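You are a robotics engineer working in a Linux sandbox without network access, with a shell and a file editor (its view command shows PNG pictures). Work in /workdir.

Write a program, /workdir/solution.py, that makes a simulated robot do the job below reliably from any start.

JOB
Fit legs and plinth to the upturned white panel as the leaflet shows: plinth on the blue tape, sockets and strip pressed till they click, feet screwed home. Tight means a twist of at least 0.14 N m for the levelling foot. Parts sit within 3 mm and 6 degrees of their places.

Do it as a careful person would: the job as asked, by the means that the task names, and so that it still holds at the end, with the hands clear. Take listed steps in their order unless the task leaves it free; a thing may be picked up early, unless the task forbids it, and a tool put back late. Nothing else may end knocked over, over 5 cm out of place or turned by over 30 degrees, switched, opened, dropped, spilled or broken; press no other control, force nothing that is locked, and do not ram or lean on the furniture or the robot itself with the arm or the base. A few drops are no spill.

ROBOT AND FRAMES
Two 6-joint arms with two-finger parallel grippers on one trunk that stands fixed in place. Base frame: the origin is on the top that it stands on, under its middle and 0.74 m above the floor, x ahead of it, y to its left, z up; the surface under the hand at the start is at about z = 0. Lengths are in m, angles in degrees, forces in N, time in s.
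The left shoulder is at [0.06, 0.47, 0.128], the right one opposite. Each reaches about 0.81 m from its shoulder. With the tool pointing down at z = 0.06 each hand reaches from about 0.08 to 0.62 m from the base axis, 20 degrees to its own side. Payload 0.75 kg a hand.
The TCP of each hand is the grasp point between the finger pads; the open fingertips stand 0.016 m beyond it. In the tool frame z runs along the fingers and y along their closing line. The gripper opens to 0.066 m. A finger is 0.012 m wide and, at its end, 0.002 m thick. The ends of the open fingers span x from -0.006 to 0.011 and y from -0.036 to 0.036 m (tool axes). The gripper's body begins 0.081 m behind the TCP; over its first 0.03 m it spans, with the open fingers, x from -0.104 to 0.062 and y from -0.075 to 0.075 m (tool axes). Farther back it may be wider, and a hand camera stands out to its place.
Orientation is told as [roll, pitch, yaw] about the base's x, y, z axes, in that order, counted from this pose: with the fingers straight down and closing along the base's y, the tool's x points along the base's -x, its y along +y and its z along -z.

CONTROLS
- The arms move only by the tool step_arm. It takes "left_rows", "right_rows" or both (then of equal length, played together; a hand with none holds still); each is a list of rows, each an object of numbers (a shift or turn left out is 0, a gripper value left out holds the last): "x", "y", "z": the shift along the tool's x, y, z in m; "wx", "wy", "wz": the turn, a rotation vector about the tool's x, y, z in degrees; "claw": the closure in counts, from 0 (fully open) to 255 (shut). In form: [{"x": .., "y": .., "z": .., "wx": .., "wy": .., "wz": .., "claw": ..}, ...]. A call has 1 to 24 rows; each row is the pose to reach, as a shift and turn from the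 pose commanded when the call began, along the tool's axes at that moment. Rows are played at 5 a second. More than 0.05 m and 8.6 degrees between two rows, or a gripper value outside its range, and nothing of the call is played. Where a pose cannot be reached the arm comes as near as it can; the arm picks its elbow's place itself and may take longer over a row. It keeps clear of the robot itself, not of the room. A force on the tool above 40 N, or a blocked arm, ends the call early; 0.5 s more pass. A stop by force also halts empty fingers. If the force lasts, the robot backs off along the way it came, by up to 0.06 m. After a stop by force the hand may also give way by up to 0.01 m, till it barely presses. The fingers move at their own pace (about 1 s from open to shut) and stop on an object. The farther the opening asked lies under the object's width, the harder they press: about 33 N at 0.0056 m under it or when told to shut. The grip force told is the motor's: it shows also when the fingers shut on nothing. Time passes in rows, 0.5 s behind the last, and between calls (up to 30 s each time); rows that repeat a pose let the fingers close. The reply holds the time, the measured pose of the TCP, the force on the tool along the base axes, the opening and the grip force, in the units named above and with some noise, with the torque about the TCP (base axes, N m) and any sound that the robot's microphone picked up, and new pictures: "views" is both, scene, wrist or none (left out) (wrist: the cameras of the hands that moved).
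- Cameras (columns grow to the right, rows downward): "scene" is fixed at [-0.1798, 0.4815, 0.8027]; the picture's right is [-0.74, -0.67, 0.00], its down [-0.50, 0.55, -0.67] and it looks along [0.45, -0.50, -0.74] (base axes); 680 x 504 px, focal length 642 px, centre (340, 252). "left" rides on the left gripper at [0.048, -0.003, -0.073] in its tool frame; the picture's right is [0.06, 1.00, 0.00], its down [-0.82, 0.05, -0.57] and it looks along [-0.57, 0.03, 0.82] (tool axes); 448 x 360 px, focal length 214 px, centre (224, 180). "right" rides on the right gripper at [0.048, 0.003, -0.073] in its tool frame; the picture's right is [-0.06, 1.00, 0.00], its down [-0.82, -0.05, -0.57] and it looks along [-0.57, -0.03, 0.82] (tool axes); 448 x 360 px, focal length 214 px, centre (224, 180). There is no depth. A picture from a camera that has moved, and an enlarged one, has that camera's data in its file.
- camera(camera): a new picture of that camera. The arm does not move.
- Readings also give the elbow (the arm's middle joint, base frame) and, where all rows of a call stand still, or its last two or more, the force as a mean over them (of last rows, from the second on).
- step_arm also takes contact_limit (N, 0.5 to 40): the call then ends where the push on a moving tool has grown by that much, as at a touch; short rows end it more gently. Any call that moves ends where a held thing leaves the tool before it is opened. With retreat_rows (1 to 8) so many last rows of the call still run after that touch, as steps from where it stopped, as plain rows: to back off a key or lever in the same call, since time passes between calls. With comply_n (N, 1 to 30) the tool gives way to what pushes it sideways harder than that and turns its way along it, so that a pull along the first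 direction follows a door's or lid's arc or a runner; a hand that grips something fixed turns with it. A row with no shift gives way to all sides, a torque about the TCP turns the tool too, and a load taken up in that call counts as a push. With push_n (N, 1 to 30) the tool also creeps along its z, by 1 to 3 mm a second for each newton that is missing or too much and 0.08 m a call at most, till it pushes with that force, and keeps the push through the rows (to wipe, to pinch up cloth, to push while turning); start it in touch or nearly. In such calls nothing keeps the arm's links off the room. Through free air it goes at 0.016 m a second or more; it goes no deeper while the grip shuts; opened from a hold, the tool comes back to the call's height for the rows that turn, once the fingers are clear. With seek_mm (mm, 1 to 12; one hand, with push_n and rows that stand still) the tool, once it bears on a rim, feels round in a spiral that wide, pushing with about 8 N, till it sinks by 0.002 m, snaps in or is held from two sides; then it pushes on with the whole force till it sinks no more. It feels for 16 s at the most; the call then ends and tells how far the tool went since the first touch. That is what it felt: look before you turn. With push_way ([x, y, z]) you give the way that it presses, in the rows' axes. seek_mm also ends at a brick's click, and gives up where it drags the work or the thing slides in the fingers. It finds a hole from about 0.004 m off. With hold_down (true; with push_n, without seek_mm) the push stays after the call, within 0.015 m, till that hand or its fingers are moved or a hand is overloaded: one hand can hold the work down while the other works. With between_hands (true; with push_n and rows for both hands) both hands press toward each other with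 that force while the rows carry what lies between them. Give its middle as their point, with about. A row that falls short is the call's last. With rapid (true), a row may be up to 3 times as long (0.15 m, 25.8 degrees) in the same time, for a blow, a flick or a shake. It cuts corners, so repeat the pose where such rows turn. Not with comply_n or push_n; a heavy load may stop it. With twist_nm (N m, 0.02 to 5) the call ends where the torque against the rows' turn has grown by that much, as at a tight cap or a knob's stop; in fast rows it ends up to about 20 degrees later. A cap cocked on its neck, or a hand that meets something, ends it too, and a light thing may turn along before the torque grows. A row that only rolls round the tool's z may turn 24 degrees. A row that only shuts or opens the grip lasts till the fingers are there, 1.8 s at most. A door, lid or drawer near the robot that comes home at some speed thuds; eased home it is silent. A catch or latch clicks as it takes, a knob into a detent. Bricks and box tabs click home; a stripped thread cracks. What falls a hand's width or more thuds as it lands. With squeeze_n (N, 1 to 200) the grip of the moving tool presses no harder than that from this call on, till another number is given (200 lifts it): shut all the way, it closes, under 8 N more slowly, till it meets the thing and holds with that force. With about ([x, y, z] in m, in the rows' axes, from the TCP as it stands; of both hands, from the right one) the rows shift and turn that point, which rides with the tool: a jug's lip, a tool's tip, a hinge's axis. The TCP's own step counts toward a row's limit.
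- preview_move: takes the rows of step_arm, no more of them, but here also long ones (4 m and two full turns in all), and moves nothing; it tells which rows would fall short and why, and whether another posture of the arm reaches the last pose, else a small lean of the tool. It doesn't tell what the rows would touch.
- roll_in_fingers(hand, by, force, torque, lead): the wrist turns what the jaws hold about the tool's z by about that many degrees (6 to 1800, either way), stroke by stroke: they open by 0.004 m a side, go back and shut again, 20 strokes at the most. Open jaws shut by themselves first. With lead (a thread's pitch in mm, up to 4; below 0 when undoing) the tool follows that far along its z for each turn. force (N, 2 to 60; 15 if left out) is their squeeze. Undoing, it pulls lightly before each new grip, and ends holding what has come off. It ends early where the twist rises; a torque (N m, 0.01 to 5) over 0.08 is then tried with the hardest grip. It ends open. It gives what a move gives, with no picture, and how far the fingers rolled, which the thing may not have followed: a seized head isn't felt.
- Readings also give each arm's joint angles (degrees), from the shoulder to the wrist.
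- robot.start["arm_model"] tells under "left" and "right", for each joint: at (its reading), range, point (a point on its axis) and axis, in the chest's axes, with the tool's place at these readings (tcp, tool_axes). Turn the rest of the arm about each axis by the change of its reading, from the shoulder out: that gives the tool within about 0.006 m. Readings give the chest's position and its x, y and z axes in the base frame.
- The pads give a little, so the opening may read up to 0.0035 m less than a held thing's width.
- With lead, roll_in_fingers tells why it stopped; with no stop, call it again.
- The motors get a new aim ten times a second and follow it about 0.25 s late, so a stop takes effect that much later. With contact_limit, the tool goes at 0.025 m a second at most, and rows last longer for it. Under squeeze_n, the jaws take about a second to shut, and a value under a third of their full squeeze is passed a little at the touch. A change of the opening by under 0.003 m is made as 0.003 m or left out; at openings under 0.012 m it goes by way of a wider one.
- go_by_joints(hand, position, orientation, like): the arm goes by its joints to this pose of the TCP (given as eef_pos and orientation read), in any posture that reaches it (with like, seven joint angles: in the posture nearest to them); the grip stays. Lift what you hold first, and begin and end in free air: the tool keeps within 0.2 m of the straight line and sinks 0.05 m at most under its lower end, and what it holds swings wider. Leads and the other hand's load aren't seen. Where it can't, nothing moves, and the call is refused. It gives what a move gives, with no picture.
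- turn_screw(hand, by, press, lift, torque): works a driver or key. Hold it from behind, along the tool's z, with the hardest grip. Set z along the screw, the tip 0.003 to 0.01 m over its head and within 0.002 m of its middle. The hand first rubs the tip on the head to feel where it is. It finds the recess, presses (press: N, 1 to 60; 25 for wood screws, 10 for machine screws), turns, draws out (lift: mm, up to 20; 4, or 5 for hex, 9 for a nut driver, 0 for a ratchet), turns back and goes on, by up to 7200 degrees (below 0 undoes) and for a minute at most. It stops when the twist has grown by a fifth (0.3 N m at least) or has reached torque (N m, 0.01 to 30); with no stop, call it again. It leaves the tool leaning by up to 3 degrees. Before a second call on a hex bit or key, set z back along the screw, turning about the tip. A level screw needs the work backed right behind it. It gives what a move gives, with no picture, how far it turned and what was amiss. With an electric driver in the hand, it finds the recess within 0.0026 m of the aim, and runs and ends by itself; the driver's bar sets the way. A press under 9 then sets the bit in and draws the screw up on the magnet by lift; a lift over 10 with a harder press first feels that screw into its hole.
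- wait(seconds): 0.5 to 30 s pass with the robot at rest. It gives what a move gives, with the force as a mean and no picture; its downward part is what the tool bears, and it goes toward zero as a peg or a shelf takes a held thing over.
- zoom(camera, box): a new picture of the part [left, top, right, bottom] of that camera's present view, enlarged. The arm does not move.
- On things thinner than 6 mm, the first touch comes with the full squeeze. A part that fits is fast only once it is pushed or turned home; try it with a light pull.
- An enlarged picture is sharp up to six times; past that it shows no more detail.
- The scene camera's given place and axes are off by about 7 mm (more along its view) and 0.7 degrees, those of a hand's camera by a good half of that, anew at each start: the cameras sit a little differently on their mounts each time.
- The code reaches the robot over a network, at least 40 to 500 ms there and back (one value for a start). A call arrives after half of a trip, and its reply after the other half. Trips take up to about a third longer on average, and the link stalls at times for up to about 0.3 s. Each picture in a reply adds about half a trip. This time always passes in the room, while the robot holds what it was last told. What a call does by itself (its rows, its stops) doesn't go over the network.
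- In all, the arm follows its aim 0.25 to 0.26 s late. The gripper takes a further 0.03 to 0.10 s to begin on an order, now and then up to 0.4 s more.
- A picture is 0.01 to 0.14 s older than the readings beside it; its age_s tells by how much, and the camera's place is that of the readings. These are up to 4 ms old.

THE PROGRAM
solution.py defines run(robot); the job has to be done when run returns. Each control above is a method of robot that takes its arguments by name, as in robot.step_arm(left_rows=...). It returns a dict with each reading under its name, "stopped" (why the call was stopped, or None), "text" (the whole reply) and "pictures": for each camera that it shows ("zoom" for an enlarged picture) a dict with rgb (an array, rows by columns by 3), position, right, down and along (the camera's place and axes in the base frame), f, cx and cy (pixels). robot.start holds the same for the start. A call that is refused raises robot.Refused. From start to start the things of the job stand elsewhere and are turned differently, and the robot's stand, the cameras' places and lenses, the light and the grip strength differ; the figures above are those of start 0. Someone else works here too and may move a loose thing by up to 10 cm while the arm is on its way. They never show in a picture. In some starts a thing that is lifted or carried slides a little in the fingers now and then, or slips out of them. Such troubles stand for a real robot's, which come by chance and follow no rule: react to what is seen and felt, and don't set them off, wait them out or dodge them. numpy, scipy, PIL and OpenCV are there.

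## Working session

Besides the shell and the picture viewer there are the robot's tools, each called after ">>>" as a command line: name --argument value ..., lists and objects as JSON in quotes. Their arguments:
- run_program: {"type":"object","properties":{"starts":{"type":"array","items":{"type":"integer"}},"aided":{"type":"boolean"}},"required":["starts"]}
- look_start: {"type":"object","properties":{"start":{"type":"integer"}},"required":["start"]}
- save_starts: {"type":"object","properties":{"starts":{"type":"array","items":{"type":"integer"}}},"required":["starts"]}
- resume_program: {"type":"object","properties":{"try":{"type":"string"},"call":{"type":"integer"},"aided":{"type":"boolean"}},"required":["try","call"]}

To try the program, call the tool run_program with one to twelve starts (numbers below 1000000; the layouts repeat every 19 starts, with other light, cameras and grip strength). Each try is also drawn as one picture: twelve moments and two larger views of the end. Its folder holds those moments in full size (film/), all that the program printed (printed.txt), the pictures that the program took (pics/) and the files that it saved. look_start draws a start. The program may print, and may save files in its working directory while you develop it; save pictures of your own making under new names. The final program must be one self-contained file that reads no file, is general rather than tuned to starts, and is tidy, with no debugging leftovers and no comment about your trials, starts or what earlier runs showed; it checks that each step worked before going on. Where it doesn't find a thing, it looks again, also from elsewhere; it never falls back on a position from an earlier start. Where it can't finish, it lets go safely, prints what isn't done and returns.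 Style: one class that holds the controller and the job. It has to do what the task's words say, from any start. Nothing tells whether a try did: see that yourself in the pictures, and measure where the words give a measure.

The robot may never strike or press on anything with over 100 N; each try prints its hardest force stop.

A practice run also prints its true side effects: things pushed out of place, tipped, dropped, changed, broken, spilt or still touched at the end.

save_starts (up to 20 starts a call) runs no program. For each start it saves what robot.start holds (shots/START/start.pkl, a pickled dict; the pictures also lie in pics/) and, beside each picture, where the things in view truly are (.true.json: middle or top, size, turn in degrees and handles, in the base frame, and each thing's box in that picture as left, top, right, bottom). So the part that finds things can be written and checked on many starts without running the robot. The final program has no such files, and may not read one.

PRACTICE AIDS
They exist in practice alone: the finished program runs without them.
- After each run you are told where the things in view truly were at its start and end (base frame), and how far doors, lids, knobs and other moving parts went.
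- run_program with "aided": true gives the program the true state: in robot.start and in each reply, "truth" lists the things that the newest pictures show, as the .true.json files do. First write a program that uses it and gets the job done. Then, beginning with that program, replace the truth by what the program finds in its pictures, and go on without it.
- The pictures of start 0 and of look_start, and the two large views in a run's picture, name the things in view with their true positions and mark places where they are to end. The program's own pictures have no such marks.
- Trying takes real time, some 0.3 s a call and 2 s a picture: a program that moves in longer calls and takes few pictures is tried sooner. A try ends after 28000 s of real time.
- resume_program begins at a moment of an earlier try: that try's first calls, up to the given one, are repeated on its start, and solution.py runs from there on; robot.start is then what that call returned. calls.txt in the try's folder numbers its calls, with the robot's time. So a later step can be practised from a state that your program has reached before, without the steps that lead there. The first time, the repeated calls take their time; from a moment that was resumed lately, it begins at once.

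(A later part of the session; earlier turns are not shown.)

```bash
cd /workdir; cat > tmp/n.sh <<'E'
# n.sh RUN FROM TO
grep -v -E "tighten|turned|checkpoint|^ |^Runtime|^$" /workdir/runs/$1/notes.txt | awk -v a=$2 -v b=$3 '{n=substr($1,2)+0; if(n>=a && n<=b) print}' | cut -c1-${4:-200}
E
chmod +x tmp/n.sh; for r in 36 25; do echo == $r; n=$(grep -m1 "MOVE plinth" runs/027_start$r/notes.txt | sed -E 's/^\[([0-9]+).*/\1/'); tmp/n.sh 027_start$r $n 2000 | head -75; done
```

```text
== 36
[589 0s] panel support=0.76 n=127 off=[ 0.  -0.9  0.2  0.   0.   0.1]
[589 0s] sits support=0.59 n=128 off=[  -1.2   -0.2   -0.2    0.2   -0.2 -162. ]
[589 0s] MOVE plinth cost=2.25 arm=right at=[ 351.3 -461.4   22. ] to=[239.8 -85.2  18. ] stop=False
[591 0s] pick look merit=0.93 moved=[ 0.5 -0.1 -0.5 -0.1 -0.   0.1]
[594 1150s] gripped width=15.5 miss=[-0.2 -0.2 -0.7 -0.  -0.   0.1]
[598 0s] grasp firm=0.92 n=36 d=[ 0.   0.4  0.3  0.1  0.  -0.3] slid=0.95 e=[-0.2  0.3  1.7  0.1 -1.  -0.4]
[598 0s] panel support=0.86 n=49 off=[ 1.4  0.1  0.1  0.  -0.  -0.2]
[601 1167s] align miss=0.84 nudges=1
[602 1170s] hang at=[ 0.9 -3.  29.8 -0.  -0.2 -0.1] F=[ 0.6  1.2 -1.9] width=15.5
[603 1171s] hang at=[-0.5  0.5 31.6  0.1  0.  -0.2] F=[ 0.2  1.1 -0.5] width=15.5
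[604 1174s] hang at=[ 1.8  0.1  9.6 -0.2 -0.3 -0.1] F=[-2.3 -2.2 -3. ] width=15.5
[605 1176s] down at=[-0.2 -0.6 -1.1 -0.  -0.4 -0.1] F=[0.7 5.2 4.9] width=15.5
[608 0s] panel support=0.42 n=7 off=[-0.   0.2 -0.  -0.  -0.   0. ]
[608 0s] sits support=0.86 n=100 off=[-0.6 -0.4 -0.2 -0.   0.  -0.2]
[608 0s] MOVE grille cost=2.4 arm=left at=[470.9 163.2  22. ] to=[240.1 -86.3  60. ] stop=False
[612 0s] pick look merit=0.93 moved=[ 0.1 -1.  -0.7  0.   0.2  0.1]
[615 1199s] gripped width=14.9 miss=[ 0.9 -0.2 -1.2  0.2  0.1  0.2]
[618 0s] grasp firm=0.89 n=79 d=[ 0.   0.2  0.  -0.   0.1 -0. ] slid=0.9 e=[ 0.1  0.2 -0.1  0.   0.5 -0.1]
[618 0s] panel support=0.59 n=138 off=[-0.1 -0.7 -0.1  0.   0.  -0.1]
[618 0s] host support=0.79 n=13 off=[-0.5 -0.  -0.2 -0.2  0.  -0.2]
[627 1221s] align miss=1.09 nudges=8
[627 1221s] hover at=[ 0.9 -0.2 48.9  0.2  0.1 -0.2] F=[-4.   7.1 -4.7] width=14.9
[628 1223s] sunk at=[ 1.4 -0.6 45.5  0.3 -0.2 -0.2] F=[ 3.2 -8.9  6.6] width=14.9
[629 1225s] sunk at=[ 0.5 -0.2 44.4  0.3 -0.2 -0.2] F=[-0.9  2.2 -1.3] width=14.9
[631 0s] grasp firm=0.82 n=80 d=[ 0.   0.3 -0.5  0.  -0.1 -0.4] slid=0.87 e=[ 3.5  0.2 -2.   0.1 -2.  -0.1]
[631 0s] panel support=0.68 n=80 off=[ 0.1 -0.1 -0.3 -0.   0.  -0. ]
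[631 0s] host support=0.0 n=0 off=[-0.5 -0.  -0.2 -0.2  0.  -0.2]
[639 1240s] align miss=0.53 nudges=8
[639 1240s] hover at=[ 0.1 -0.2 45.3  0.3  0.6 -0. ] F=[-1.6  3.1 -3.2] width=14.9
[640 1242s] sunk at=[-0.3 -0.2 43.5  0.2  0.5 -0.1] F=[ 2.1 -6.6  1.7] width=14.9
[641 1244s] sunk at=[-1.2 -0.1 41.3  0.2  0.7 -0.3] F=[  5.  -13.7   8.2] width=14.9
[642 1248s] down at=[-4.8 -1.1 26.7 -0.9  2.7 -0.1] F=[-1.5  1.  12.8] width=14.9
[644 1251s] SETBACK why=Traceback (most recent call last):
[691 1365s] track support=0.71 n=3176 off=[-0.8  0.9  0.1  0.  -0.   0. ]
[691 1365s] parts n=16 p=strip 0.68
[736 1503s] track support=0.71 n=3169 off=[-0.1  0.1  0.2  0.   0.  -0. ]
[736 1503s] parts n=16 p=strip 0.64
[736 1503s] SETBACK why=Traceback (most recent call last):
[782 1639s] track support=0.7 n=3300 off=[-0.1 -0.1  0.2 -0.   0.  -0. ]
[782 1639s] parts n=16 p=strip 0.65
[825 1768s] track support=0.71 n=3220 off=[-0.  -0.1  0.3 -0.  -0.   0. ]
[825 1768s] parts n=16 p=strip 0.67
[825 1768s] SETBACK why=Traceback (most recent call last):
[871 1904s] track support=0.72 n=3040 off=[ 0.1  0.2  0.2  0.  -0.   0.1]
[871 1904s] parts n=16 p=strip 0.67
[915 2041s] track support=0.72 n=3121 off=[ 0.1  0.   0.1  0.  -0.  -0. ]
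[915 2041s] parts n=16 p=strip 0.67
[915 2041s] SETBACK why=Traceback (most recent call last):
[960 2172s] track support=0.69 n=3154 off=[-0.1 -0.2  0.3  0.  -0.   0. ]
[960 2172s] parts n=16 p=strip 0.66
[1004 2308s] track support=0.7 n=3171 off=[ 0.   0.1  0.2  0.  -0.   0. ]
[1004 2308s] parts n=17 p=strip 0.72 grille 0.54
[1004 2308s] MOVE grille cost=0.58 arm=right at=[239.2 -84.2  60.5] to=[240.2 -85.2  60. ] stop=False
[1006 0s] pick look merit=0.68 moved=[-3.4 -0.6  0.7  0.1  0.1  0.7]
[1009 2349s] gripped width=14.9 miss=[0.6 0.2 1.5 0.  0.1 0. ]
[1012 0s] grasp firm=0.41 n=75 d=[ 0.7 -0.   0.1 -0.  -0.  -0.4] slid=0.45 e=[ 0.7  0.1 -1.5  0.  -4.1 -0.5]
[1012 0s] panel support=0.73 n=129 off=[-0.6  0.1  0.1  0.  -0.  -0.1]
[1012 0s] host support=0.0 n=0 off=[-0.5 -0.  -0.2 -0.2  0.  -0.2]
[1018 2366s] align miss=0.36 nudges=5
[1018 2366s] hover at=[-0.1  0.2 50.3  0.1  0.1 -0.1] F=[ 0.3  0.5 -2. ] width=14.9
[1019 2368s] sunk at=[ 0.7 -0.1 40.2 -0.5 -1.2 -0.1] F=[-0.4  1.2 -0.6] width=14.9
[1020 2372s] down at=[-0.9  0.2  1.2 -0.1  0.1 -0.1] F=[0.3 0.8 2.7] width=14.9
[1023 0s] panel support=0.77 n=69 off=[ 0.4 -0.6  0.   0.  -0.   0.1]
[1023 0s] sits support=0.6 n=101 off=[-1.1 -0.4 -0.1  0.8  0.1  0.7]
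[1023 0s] MOVE strip cost=2.34 arm=left at=[362.8 300.8  34.1] to=[239.7 -85.1  99. ] stop=False
[1026 0s] pick look merit=0.89 moved=[ 0.6 -0.4 -0.6 -0.  -0.   0. ]
[1029 2390s] gripped width=20.2 miss=[-0.1 -0.1 -0.1  0.1  0.   0.1]
[1032 0s] grasp firm=0.74 n=122 d=[-0.   0.2 -0.1 -0.  -0.  -0. ] slid=0.74 e=[ 0.9  0.2 -0.1 -0.1 -0.3 -0. ]
[1032 0s] panel support=0.63 n=116 off=[ 0.6 -0.5 -0.   0.   0.  -0.5]
[1032 0s] host support=0.21 n=2 off=[-0.5 -0.  -0.2 -0.2  0.  -0.2]
[1041 2414s] align miss=0.77 nudges=8
[1041 2414s] hover at=[ 0.8 -0.1 34.8 -0.4  2.6  0. ] F=[ 2.9 -5.2  1.5] width=20.2
[1042 2417s] sunk at=[ 0.9 -0.   1.9  0.8 -0.4  0. ] F=[ 4.  -9.2  2.2] width=20.2
[1043 2418s] down at=[-1.1  0.   0.2 -0.1  0.1 -0. ] F=[  4.1 -11.7   8.9] width=20.2
[1044 2420s] press 12 at=[ 0.1  0.7  0.1 -0.3 -0.2 -0. ] F=[-2.6  6.7  4.4] width=20.2
== 25
[559 0s] panel support=0.72 n=379 off=[ 0.1  0.2 -0.  -0.  -0.  -0. ]
[559 0s] sits support=0.68 n=124 off=[  -0.5    0.1   -0.3    0.5   -0.4 -126.1]
[559 0s] MOVE plinth cost=3.69 arm=right at=[ 348.4 -409.9   22.2] to=[450.1 -23.8  18. ] stop=False
[563 0s] pick look merit=0.93 moved=[-0.7 -0.4 -0.4 -0.2 -0.  -0. ]
[566 1084s] gripped width=15.5 miss=[ 0.9 -0.4 -0.4  0.   0.1  0. ]
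[570 0s] grasp firm=0.91 n=31 d=[ 0.5 -0.  -0.  -0.  -0.   0.1] slid=0.9 e=[ 0.9  0.   0.3 -0.   0.1  0. ]
[570 0s] panel support=0.77 n=138 off=[ 0.2 -0.5 -0.1  0.   0.   0. ]
[576 1109s] align miss=0.39 nudges=4
[577 1112s] hang at=[-0.3 -2.9 27.8  0.2  0.3  0.1] F=[ 3.8  3.9 -1.7] width=15.5
[578 1114s] hang at=[-0.4  1.8 22.1  0.5  0.6  0.1] F=[ 3.1  3.2 -2.4] width=15.5
[579 1116s] hang at=[-1.5  2.8  4.9  0.4  0.5  0.1] F=[-4.7 -4.1 -4. ] width=15.5
[580 1118s] down at=[ 0.2  1.  -1.   0.   0.1  0.1] F=[-1.3 -1.5 -1.4] width=15.5
[583 0s] panel support=0.77 n=14 off=[-0.4  0.5  0.  -0.  -0.   0.3]
[583 0s] sits support=0.93 n=88 off=[ 1.   0.   0.  -0.4  0.  -0.3]
[583 0s] MOVE grille cost=5.4 arm=left at=[465.4 212.2  21.8] to=[450.  -23.4  60. ] stop=False
[586 0s] pick look merit=0.92 moved=[ 0.6  0.   0.  -0.1 -0.  -0.2]
[589 1138s] gripped width=15.0 miss=[ 0.6  0.6 -0.5 -0.1  0.2  0.3]
[592 0s] grasp firm=0.91 n=83 d=[-0.  -1.1  0.4 -0.1  0.1 -0.6] slid=0.78 e=[-0.5 -0.7  1.8 -0.2 -0.2 -0.3]
[592 0s] panel support=0.78 n=103 off=[-0.2  0.1  0.   0.  -0.   0.2]
[592 0s] host support=0.0 n=0 off=[ 1.   0.6  0.  -0.4  0.  -0.3]
[597 1153s] align miss=0.41 nudges=4
[597 1153s] hover at=[-0.3  0.2 49.   0.1 -0.1  0. ] F=[ 1.2 -0.5 -1.5] width=15.0
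[598 1156s] sunk at=[-0.5  0.5 44.9 -0.1  0.2  0. ] F=[-1.2  1.9 -0.2] width=15.0
[599 1158s] sunk at=[ 0.6 -0.  42.4 -0.1  0.1  0. ] F=[  9.  -10.6   7.1] width=15.0
[600 1162s] down at=[ 5.5  1.1 27.3  1.5 -2.7  0.5] F=[ 0.8 -2.2 12.2] width=15.0
[602 1165s] SETBACK why=Traceback (most recent call last):
[650 1277s] track support=0.74 n=3295 off=[ 0.5 -0.3  0.2  0.1  0.1 -0.5]
[650 1277s] parts n=17 p=strip 0.73 grille 0.51
[650 1277s] MOVE grille cost=4.56 arm=right at=[502.4   8.4  23.6] to=[450.2 -23.5  60. ] stop=False
[652 0s] pick look merit=0.36 moved=[-2.  -0.3 -0.1 -0.  -0.  -5.2]
[657 1321s] gripped width=0.0 miss=[ 0.4  0.8  0.1 -0.2 -0.1 -0.1]
[659 1324s] SETBACK why=Traceback (most recent call last):
[707 1436s] track support=0.75 n=3336 off=[ 0.   0.1 -0.1  0.   0.   0. ]
[707 1436s] parts n=17 p=strip 0.71 grille 0.59
[707 1436s] SETBACK why=Traceback (most recent call last):
[753 1568s] track support=0.73 n=3396 off=[ 0.  -0.   0.1  0.1  0.   0. ]
[753 1568s] parts n=17 p=strip 0.79 grille 0.58
[753 1568s] SETBACK why=Traceback (most recent call last):
[798 1694s] track support=0.75 n=3381 off=[-0.1  0.   0.1  0.1  0.  -0. ]
[798 1694s] parts n=17 p=strip 0.79 grille 0.59
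[798 1694s] SETBACK why=Traceback (most recent call last):
[844 1827s] track support=0.74 n=3296 off=[ 0.  -0.  -0.   0.   0.1 -0. ]
[844 1827s] parts n=17 p=strip 0.70 grille 0.59
[844 1827s] SETBACK why=Traceback (most recent call last):
```

```bash
cd /workdir; for d in runs/02[3457]_*; do awk -v d=${d#runs/} '/MOVE/{g=($4=="grille" && $0 ~ /stop=False/); if(g) printf "\n%s %s %s:", d, $5, $6} g && /\] (hover|sunk|down)/{s=$0; sub(/.*at=\[ */,"",s); split(s,a,/[] ]+/); f=$0; sub(/.*F=\[ */,"",f); split(f,b,/[] ]+/); printf " %s(%s,%s,%s|%s)", substr($3,1,1), a[1],a[2],a[3],b[3]} g && /\] host/{printf " [%s]", $5} g && /SETBACK/{printf " FAIL"; g=0}' $d/notes.txt; done | cut -c1-330
```

```text
023_start11 cost=0.86 arm=left: [n=28] h(-0.3,0.4,50.5|-3.) s(-0.7,0.3,41.4|1.8) d(-1.7,1.1,-0.1|6.1)
023_start15 cost=0.69 arm=left: [n=33] h(0.8,0.5,47.8|-2.3) s(1.,-0.2,39.3|-0.2) d(-0.5,1.,0.|2.2) FAIL
023_start2 cost=3.86 arm=left: [n=0] h(0.6,0.5,37.2|-1.2) s(0.6,-0.5,42.1|2.2) d(-0.5,-0.8,-0.1|-0.8)
023_start4 cost=1.66 arm=left: [n=14] h(-0.6,-0.3,52.7|-0.5) s(0.6,-0.3,38.9|-0.3) d(-0.2,0.5,-0.3|-2.) FAIL
023_start4 cost=0.27 arm=right: [n=5] h(-0.,-0.,49.5|-2.4) s(1.2,-0.6,39.9|-0.5) d(-1.4,0.3,-0.3|4.4)
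024_start1 cost=0.97 arm=left: [n=22] h(0.4,-0.2,45.3|2.5) s(0.7,-0.4,37.9|-4.3) d(0.5,2.2,0.5|5.9)
024_start17 cost=2.36 arm=left: [n=49] h(0.1,0.1,49.8|-3.4) s(-0.6,-0.5,37.7|1.2) d(0.3,0.6,-0.5|-1.3)
024_start3 cost=1.68 arm=left: [n=29] h(0.1,-0.2,51.5|-1.5) s(1.2,0.1,41.1|-3.) d(0.2,-0.6,-0.5|7.)
024_start5 cost=1.42 arm=left: [n=21] h(-0.1,0.,50.3|0.) s(0.4,0.1,38.8|-2.5) d(-1.,-0.9,2.3|6.9)
024_start6 cost=5.41 arm=left: [n=0] h(-0.2,-1.,44.5|2.1) s(0.8,-1.1,42.7|-2.2) d(-0.9,-1.3,-0.7|0.5)
024_start7 cost=1.4 arm=left: [n=7] h(0.4,0.1,44.6|2.3) s(0.9,0.1,42.|-4.1) d(0.2,-0.6,-0.3|-0.9) FAIL
024_start8 cost=1.41 arm=left: [n=33] h(-0.8,-0.2,37.3|2.5) s(-0.8,-0.1,41.2|1.1) d(0.1,0.5,-0.3|5.1)
024_start9 cost=1.39 arm=left: [n=25] h(0.3,-0.,43.4|-2.4) s(0.2,-0.1,36.9|0.1) d(-0.4,-0.2,-0.2|2.6)
025_start12 cost=3.19 arm=left: [n=63] h(0.3,-0.2,39.9|-4.1) s(-0.1,-0.1,40.6|2.6) d(-1.,-0.2,-0.3|4.6)
025_start14 cost=1.35 arm=left: [n=2] h(0.2,-0.3,45.2|3.) s(1.5,-0.3,38.|1.1) d(0.1,-0.9,0.1|7.8)
025_start16 cost=1.38 arm=left: [n=17] h(-0.5,-0.1,49.1|-0.2) s(1.1,0.2,39.5|-6.3) d(-0.5,-0.5,0.4|1.5)
025_start18 cost=1.33 arm=left: [n=32] h(-0.3,0.1,51.1|-0.2) s(0.9,-0.1,37.5|-2.5) d(0.,-0.6,-1.3|7.1)
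025_start19 cost=1.36 arm=left: [n=30] h(-0.,-0.1,50.6|1.7) s(0.7,0.1,41.8|1.5) d(-0.3,-0.3,-0.2|8.6)
025_start21 cost=3.88 arm=left: [n=18] h(1.6,0.9,37.3|2.1) s(1.8,0.5,43.8|1.9) s(2.5,0.9,35.2|0.7) d(0.7,-0.3,0.2|4.9)
025_start26 cost=1.39 arm=left: [n=28] h(0.,1.3,51.6|-4.5) s(-0.6,1.3,37.8|0.4) d(-0.2,0.4,0.7|-1.6)
025_start29 cost=1.32 arm=left: [n=3] h(-0.,-0.,50.8|0.6) s(0.8,0.2,41.1|0.6) d(-0.4,-0.4,-0.|4.9)
025_start34 cost=0.7 arm=left: [n=22] h(-0.1,0.2,50.4|1.9) s(0.7,0.3,40.7|-1.6) d(-0.,0.,-0.2|3.)
027_start22 cost=1.68 arm=left: [n=13] h(0.,-0.2,40.7|-0.6) s(-0.2,-0.1,41.|-2.4) d(-1.2,0.,-0.1|3.4)
027_start23 cost=1.66 arm=left: [n=25] h(0.2,0.2,49.9|-0.8) s(-0.9,-0.3,41.2|-3.8) d(0.8,0.2,0.3|-0.7)
027_start24 cost=1.43 arm=left: [n=21] h(-0.2,-0.3,44.6|2.6) s(0.3,-0.1,39.3|-3.8) d(-0.4,-0.8,-0.6|5.9)
027_start25 cost=5.4 arm=left: [n=0] h(-0.3,0.2,49.|-1.5) s(-0.5,0.5,44.9|-0.2) s(0.6,-0.,42.4|7.1) d(5.5,1.1,27.3|12.2) FAIL
027_start25 cost=4.56 arm=right: FAIL
027_start27 cost=1.4 arm=left: [n=24] h(-0.4,-0.,52.4|-0.9) s(1.6,0.2,38.2|-0.6) d(0.3,-0.3,-0.1|-2.5)
027_start28 cost=1.39 arm=left: [n=33] h(0.4,0.4,42.|-3.1) s(0.,0.3,42.8|0.5) d(-1.2,-0.7,-0.1|2.6)
027_start30 cost=0.87 arm=left: FAIL
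027_start30 cost=1.18 arm=left: [n=28] h(0.3,0.1,49.|0.8) s(-0.6,1.,40.7|-3.7) d(0.2,-0.7,-2.8|1.5)
027_start32 cost=1.47 arm=left: [n=7] h(0.5,0.,44.1|1.7) s(1.4,0.4,37.7|-1.7) d(0.,0.3,-0.3|2.2)
027_start36 cost=2.4 arm=left: [n=13] h(0.9,-0.2,48.9|-4.7) s(1.4,-0.6,45.5|6.6) s(0.5,-0.2,44.4|-1.3) [n=0] h(0.1,-0.2,45.3|-3.2) s(-0.3,-0.2,43.5|1.7) s(-1.2,-0.1,41.3|8.2) d(-4.8,-1.1,26.7|12.8) FAIL
027_start36 cost=0.58 arm=right: [n=0] h(-0.1,0.2,50.3|-2.) s(0.7,-0.1,40.2|-0.6) d(-0.9,0.2,1.2|2.7)
```

```bash
cd /workdir; export OMP_NUM_THREADS=1 OPENBLAS_NUM_THREADS=1; cat tmp/v.py; python3 tmp/v.py 027_start36 2 608 618 631 645 2>&1 | tail -3; cp tmp/a.png tmp/b.png;  python3 tmp/v.py 027_start25 2 583 592
```

```text
exec(open('tmp/dl.py').read())
run=sys.argv[1]; ns=[int(a) for a in sys.argv[3:]]; sc=float(sys.argv[2]); log,vs=load(run,lambda n:n in ns)
tile([shown(v,sc,0.7) for v in vs],min(len(vs),2 if sc>1.2 else 3))
```

View /workdir/tmp/b.png

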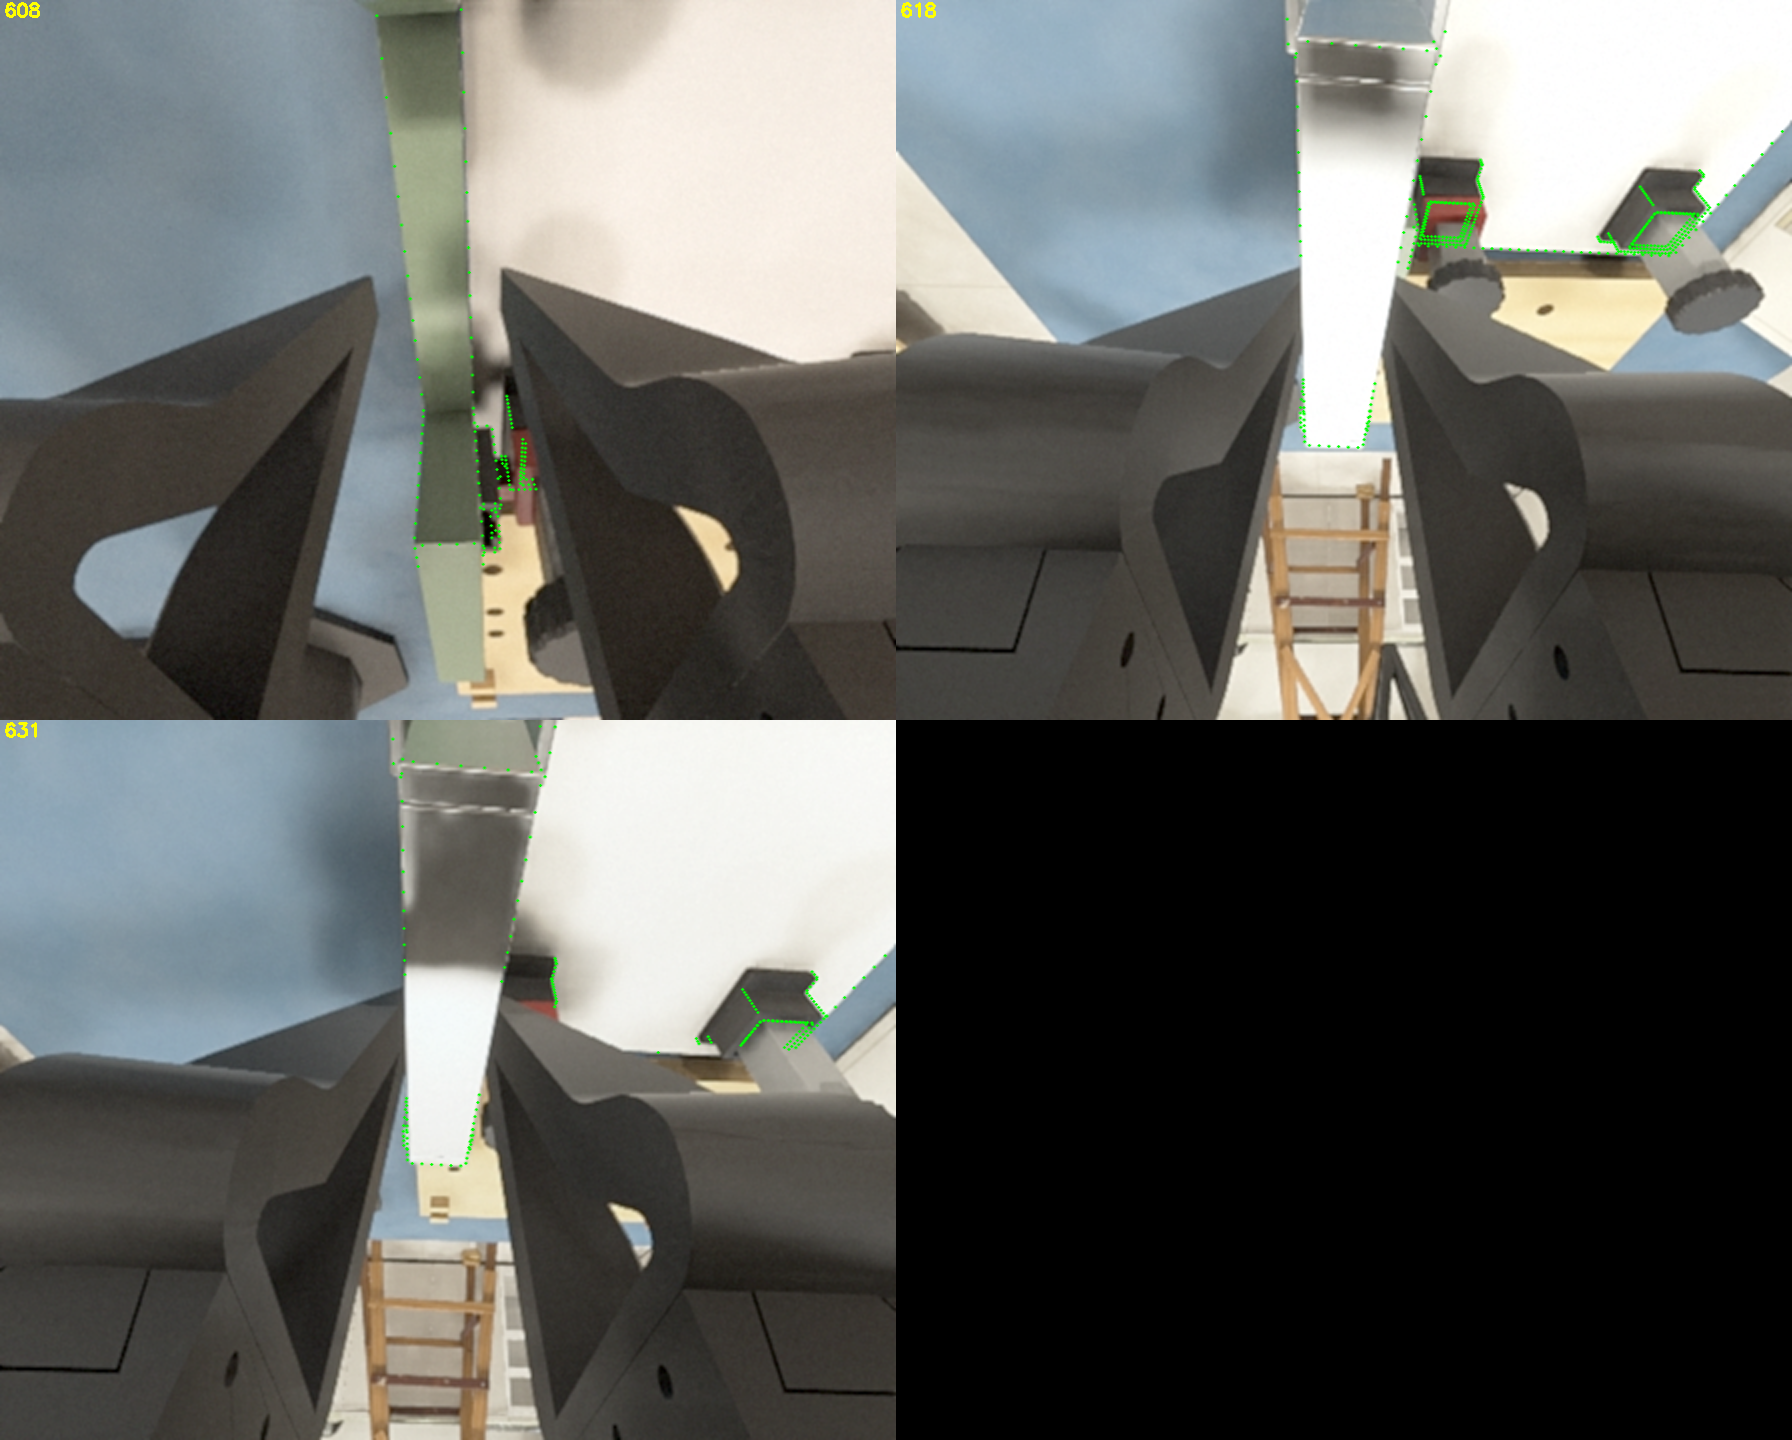

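View /workdir/tmp/a.png

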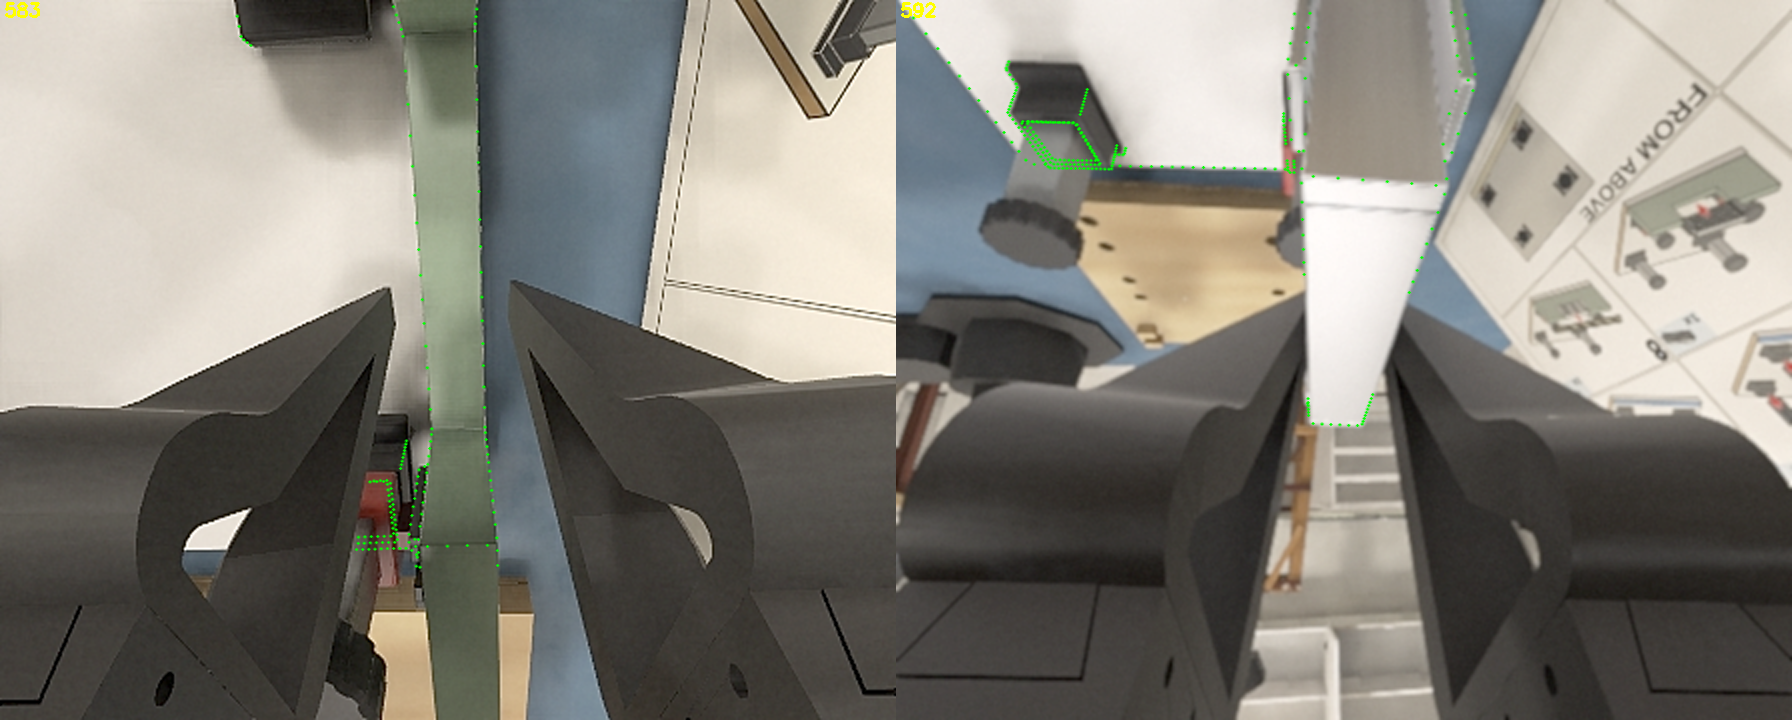

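```bash
cd /workdir; n=$(grep -m1 "MOVE foot" runs/027_start20/notes.txt | sed -E 's/^\[([0-9]+).*/\1/'); grep -E "MOVE foot|SETBACK|parts n" runs/027_start20/notes.txt | cut -c1-150; m=$(grep -m1 "SETBACK" runs/027_start20/notes.txt | sed -E 's/^\[([0-9]+).*/\1/'); k=$(grep "MOVE foot" runs/027_start20/notes.txt | sed -E 's/^\[([0-9]+).*/\1/' | awk -v m=$m '$1<m' | tail -1); tmp/n.sh 027_start20 $k $((k+40)) 160 | tail -n +3
```

```text
[84 121s] parts n=17 p=plinth 0.82 strip 0.62 grille 0.79 collar 0.93 collar 0.90 leg 0.84 leg 0.80 leg 0.79 leg 0.59 socket 0.79 socket 0.68 socket 0
[305 0s] MOVE foot cost=0.5 arm=right at=[ 372.5 -242.2   22.5] to=[ 399.  -119.9  101. ] stop=False
[372 0s] MOVE foot cost=1.02 arm=right at=[ 369.5 -326.4   23.5] to=[ 219.7 -125.8  101. ] stop=False
[434 0s] MOVE foot cost=1.2 arm=left at=[372.4 268.6  20.9] to=[215.1  14.7 101. ] stop=False
[502 0s] MOVE foot cost=4.66 arm=left at=[373.5 130.7  13.7] to=[394.4  19.9 101. ] stop=False
[588 1242s] SETBACK why=Traceback (most recent call last):
[643 1380s] parts n=17 p=plinth 0.67 strip 0.63 grille 0.77 foot 0.62
[643 1380s] MOVE foot cost=5.19 arm=left at=[371.9 130.8  13.4] to=[394.8  20.1 101. ] stop=False
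[727 1574s] SETBACK why=Traceback (most recent call last):
[784 1716s] parts n=17 p=plinth 0.64 strip 0.63 grille 0.83 foot 0.63
[784 1716s] MOVE foot cost=6.0 arm=left at=[371.2 130.9  13.2] to=[394.7  20.1 101. ] stop=False
[874 1923s] SETBACK why=Traceback (most recent call last):
[932 2068s] parts n=17 p=plinth 0.71 strip 0.64 grille 0.77 foot 0.59
[932 2068s] MOVE foot cost=6.0 arm=left at=[369.9 132.3  13.6] to=[394.7  20.  101. ] stop=False
[1021 2270s] SETBACK why=Traceback (most recent call last):
[1074 2399s] parts n=17 p=plinth 0.70 strip 0.61 grille 0.80 foot 0.57
[1074 2399s] MOVE foot cost=5.7 arm=left at=[367.3 133.1  13.5] to=[394.7  20.  101. ] stop=False
[1165 2603s] SETBACK why=Traceback (most recent call last):
[1220 2737s] parts n=17 p=plinth 0.66 strip 0.61 grille 0.73 foot 0.58
[1220 2737s] MOVE foot cost=5.59 arm=left at=[366.5 133.3  13.2] to=[394.8  20.  101. ] stop=False
[1310 2950s] SETBACK why=Traceback (most recent call last):
[502 0s] MOVE foot cost=4.66 arm=left at=[373.5 130.7  13.7] to=[394.4  19.9 101. ] stop=False
[504 0s] pick look merit=0.68 moved=[ 0.3 -0.8 -0.7  0.2 -0.4 -0.4]
[510 1092s] gripped width=40.0 miss=[-0.3 -0.1 -0.4 -0.3 -0.2  0.3]
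[513 0s] grasp firm=0.79 n=101 d=[ 0.3  0.  -0.2 -0.  -0.1  0.1] slid=0.81 e=[ 0.4  0.  -0.2 -0.  -0.6  0.1]
[513 0s] panel support=0.7 n=138 off=[ 0.5  0.3  0.  -0.   0.   0.1]
[513 0s] host support=0.5 n=35 off=[-0.9 -0.3 -0.4  0.1 -0.6  0.1]
[515 0s] grasp firm=0.75 n=101 d=[ 0.3  0.  -0.2 -0.  -0.1 -0. ] slid=0.77 e=[ 0.5  0.  -0.3  0.  -0.7 -0. ]
[515 0s] panel support=0.68 n=124 off=[-0.3  0.   0.1  0.   0.   0. ]
[515 0s] host support=0.65 n=57 off=[-1.2  0.4 -0.4 -0.3 -0.7  0.3]
[517 1107s] align miss=0.39 nudges=2
[517 1107s] hover at=[-0.3 -0.3 22.1 -0.6 -0.   0. ] F=[ 1.  -1.4 -0.7] width=40.0
[518 1110s] sunk at=[-0.7 -0.2 15.1  0.1  0.1 -0.1] F=[ 1.2 -0.8  1.7] width=40.0
[519 1112s] sunk at=[-0.7 -0.7 15.   0.  -0.  -0.1] F=[-0.6  0.4  2.1] width=40.0
[521 0s] grasp firm=0.79 n=101 d=[ 0.4  0.1 -0.2 -0.  -0.1 -0. ] slid=0.81 e=[ 0.6  0.2 -0.2  0.  -0.9 -0.1]
[521 0s] panel support=0.65 n=131 off=[ 0.1  0.1 -0.   0.   0.  -0. ]
[521 0s] host support=0.55 n=66 off=[-1.3  0.7 -0.5 -0.4 -0.8  0.5]
[523 1118s] align miss=0.4 nudges=2
[523 1118s] hover at=[-0.3 -0.2 25.6 -1.3 -0.1  0.2] F=[ 2.6 -3.6 -0.6] width=40.0
[524 1121s] sunk at=[-0.5  0.2 15.1 -0.3 -0.1  0.2] F=[-0.8  0.6  0. ] width=40.0
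[525 1124s] sunk at=[-0.5 -0.4 15.1 -0.3 -0.1  0.2] F=[-2.5  4.4  1.3] width=40.0
[527 0s] grasp firm=0.8 n=100 d=[ 0.4  0.1 -0.2  0.  -0.1 -0.1] slid=0.82 e=[ 0.5  0.1 -0.1  0.  -0.9 -0.1]
[527 0s] panel support=0.65 n=131 off=[ 0.2 -0.  -0.  -0.   0.  -0. ]
[527 0s] host support=0.58 n=68 off=[-1.7  1.  -0.5 -0.6 -1.   0.7]
[528 1129s] align miss=0.54 nudges=1
[528 1129s] hover at=[ 0.5  2.2 22.5 -0.5  0.   1. ] F=[-0.6  0.1 -2.8] width=40.0
[529 1132s] sunk at=[ 0.3  2.6 15.5  0.4  0.1  1. ] F=[ 0.5 -0.5 -0.1] width=40.0
[530 1134s] sunk at=[-0.2  2.2 15.4  0.3 -0.1  1. ] F=[ 2.5 -3.   3.1] width=40.0
[532 0s] grasp firm=0.79 n=100 d=[ 0.4  0.1 -0.3  0.  -0.1 -0.1] slid=0.82 e=[ 0.6  0.1 -0.4  0.1 -0.8 -0.2]
[532 0s] panel support=0.66 n=124 off=[ 0.  -0.   0.1  0.   0.   0. ]
[532 0s] host support=0.57 n=65 off=[-2.2  1.2 -0.6 -0.8 -1.3  0.9]
[534 1140s] align miss=0.67 nudges=2
[534 1140s] hover at=[-0.6 -2.3 33.1 -1.9 -0.1  1.7] F=[ 0.9 -1.9 -0.9] width=40.0
[535 1143s] sunk at=[-0.8 -2.2 15.2 -0.1 -0.   1.7] F=[ 0.5  1.2 -1.4] width=40.0
[536 1146s] sunk at=[-0.7 -2.8 15.1 -0.2 -0.1  1.8] F=[0.3 0.  2.7] width=40.0
[538 0s] grasp firm=0.78 n=99 d=[ 0.4  0.2 -0.2  0.  -0.1 -0.1] slid=0.81 e=[ 0.7  0.2 -0.7  0.1 -0.9 -0.2]
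[538 0s] panel support=0.62 n=128 off=[ 0.2 -0.  -0.2  0.  -0.   0. ]
[538 0s] host support=0.53 n=67 off=[-2.2  1.1 -0.7 -0.7 -1.3  1. ]
[539 1150s] align miss=0.53 nudges=1
[539 1150s] hover at=[ 2.3  0.2 21.4 -0.1 -0.1  3.2] F=[ 1.5 -1.  -1.4] width=40.0
[540 1153s] sunk at=[ 2.5 -0.1 15.5  0.5 -0.2  3.1] F=[ 1.5 -1.4  1.9] width=40.0
[541 1155s] sunk at=[ 2.3 -0.3 15.5  0.5 -0.1  3.1] F=[-0.4  0.2  2. ] width=40.0
```

```bash
cd /workdir; export OMP_NUM_THREADS=1 OPENBLAS_NUM_THREADS=1; python3 tmp/v.py 027_start20 2 504 513 515 532 2>&1 | tail -3; tmp/n.sh 027_start20 541 590 130 | grep -E "sunk|host" | awk 'NR%3!=2' | head -30;  tmp/n.sh 027_start20 305 502 130 | grep -E "MOVE|sunk"
```

```text
[541 1155s] sunk at=[ 2.3 -0.3 15.5  0.5 -0.1  3.1] F=[-0.4  0.2  2. ] width=40.0
[545 1163s] sunk at=[-2.9  0.5 15.6  0.7  0.3  1. ] F=[ 1.1 -1.3 -1.2] width=40.0
[546 1165s] sunk at=[-2.9 -0.2 15.5  0.7  0.1  0.9] F=[-1.1  0.6  1.1] width=40.0
[551 1174s] sunk at=[ 2.2  2.1 15.7 -0.2 -0.1  3.5] F=[-0.3  1.4 -0.6] width=40.0
[552 1176s] sunk at=[ 2.   1.8 15.5 -0.2  0.   3.5] F=[ 0.8 -0.4  3.6] width=40.0
[557 1185s] sunk at=[-2.1 -1.7 15.6 -0.2 -0.2  1.3] F=[ 2.8 -1.9  1.9] width=40.0
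[558 1188s] sunk at=[-1.9 -2.  15.6 -0.2 -0.1  1.3] F=[-2.8  3.9  1.2] width=40.0
[564 1198s] sunk at=[-2.4  1.7 15.8 -0.3  0.2  1. ] F=[ 1.6 -2.2  1.9] width=40.0
[565 1200s] sunk at=[-2.7  1.5 15.6 -0.2  0.3  1. ] F=[-2.4  3.4  0.8] width=40.0
[570 1209s] sunk at=[ 1.8 -1.8 15.9  0.2  0.   2.1] F=[ 3.1 -5.8  4.1] width=40.0
[571 1212s] sunk at=[ 1.9 -2.2 15.8  0.3  0.2  2.2] F=[-0.7  3.6  1.9] width=40.0
[576 1220s] sunk at=[ 0.3  3.6 15.8 -0.  -0.1  1.2] F=[ 4.5 -4.4  3.1] width=40.0
[577 1222s] sunk at=[ 0.1  3.  15.8 -0.2 -0.   1.2] F=[-0.3  1.6  1.7] width=40.0
[586 1237s] sunk at=[-0.  -4.  15.9 -0.4 -0.2  0.9] F=[ 1.5 -3.4  1.6] width=40.0
[587 1240s] sunk at=[-0.3 -4.4 15.8 -0.4 -0.1  0.9] F=[-3.9  5.   0.3] width=40.0
[305 0s] MOVE foot cost=0.5 arm=right at=[ 372.5 -242.2   22.5] to=[ 399.  -119.9  101. ] stop=False
[322 692s] sunk at=[-0.9 -0.6  9.3 -0.4  0.6  0.4] F=[-1.  -1.7 -1.8] width=39.8
[372 0s] MOVE foot cost=1.02 arm=right at=[ 369.5 -326.4   23.5] to=[ 219.7 -125.8  101. ] stop=False
[387 830s] sunk at=[ 0.  -0.8 10.8 -0.6  0.2  0.1] F=[-0.4  0.1 -2. ] width=39.4
[434 0s] MOVE foot cost=1.2 arm=left at=[372.4 268.6  20.9] to=[215.1  14.7 101. ] stop=False
[452 970s] sunk at=[ 0.5  0.2 11.   0.3  0.9 -2. ] F=[-0.4  2.6 -1.9] width=39.8
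[502 0s] MOVE foot cost=4.66 arm=left at=[373.5 130.7  13.7] to=[394.4  19.9 101. ] stop=False
```

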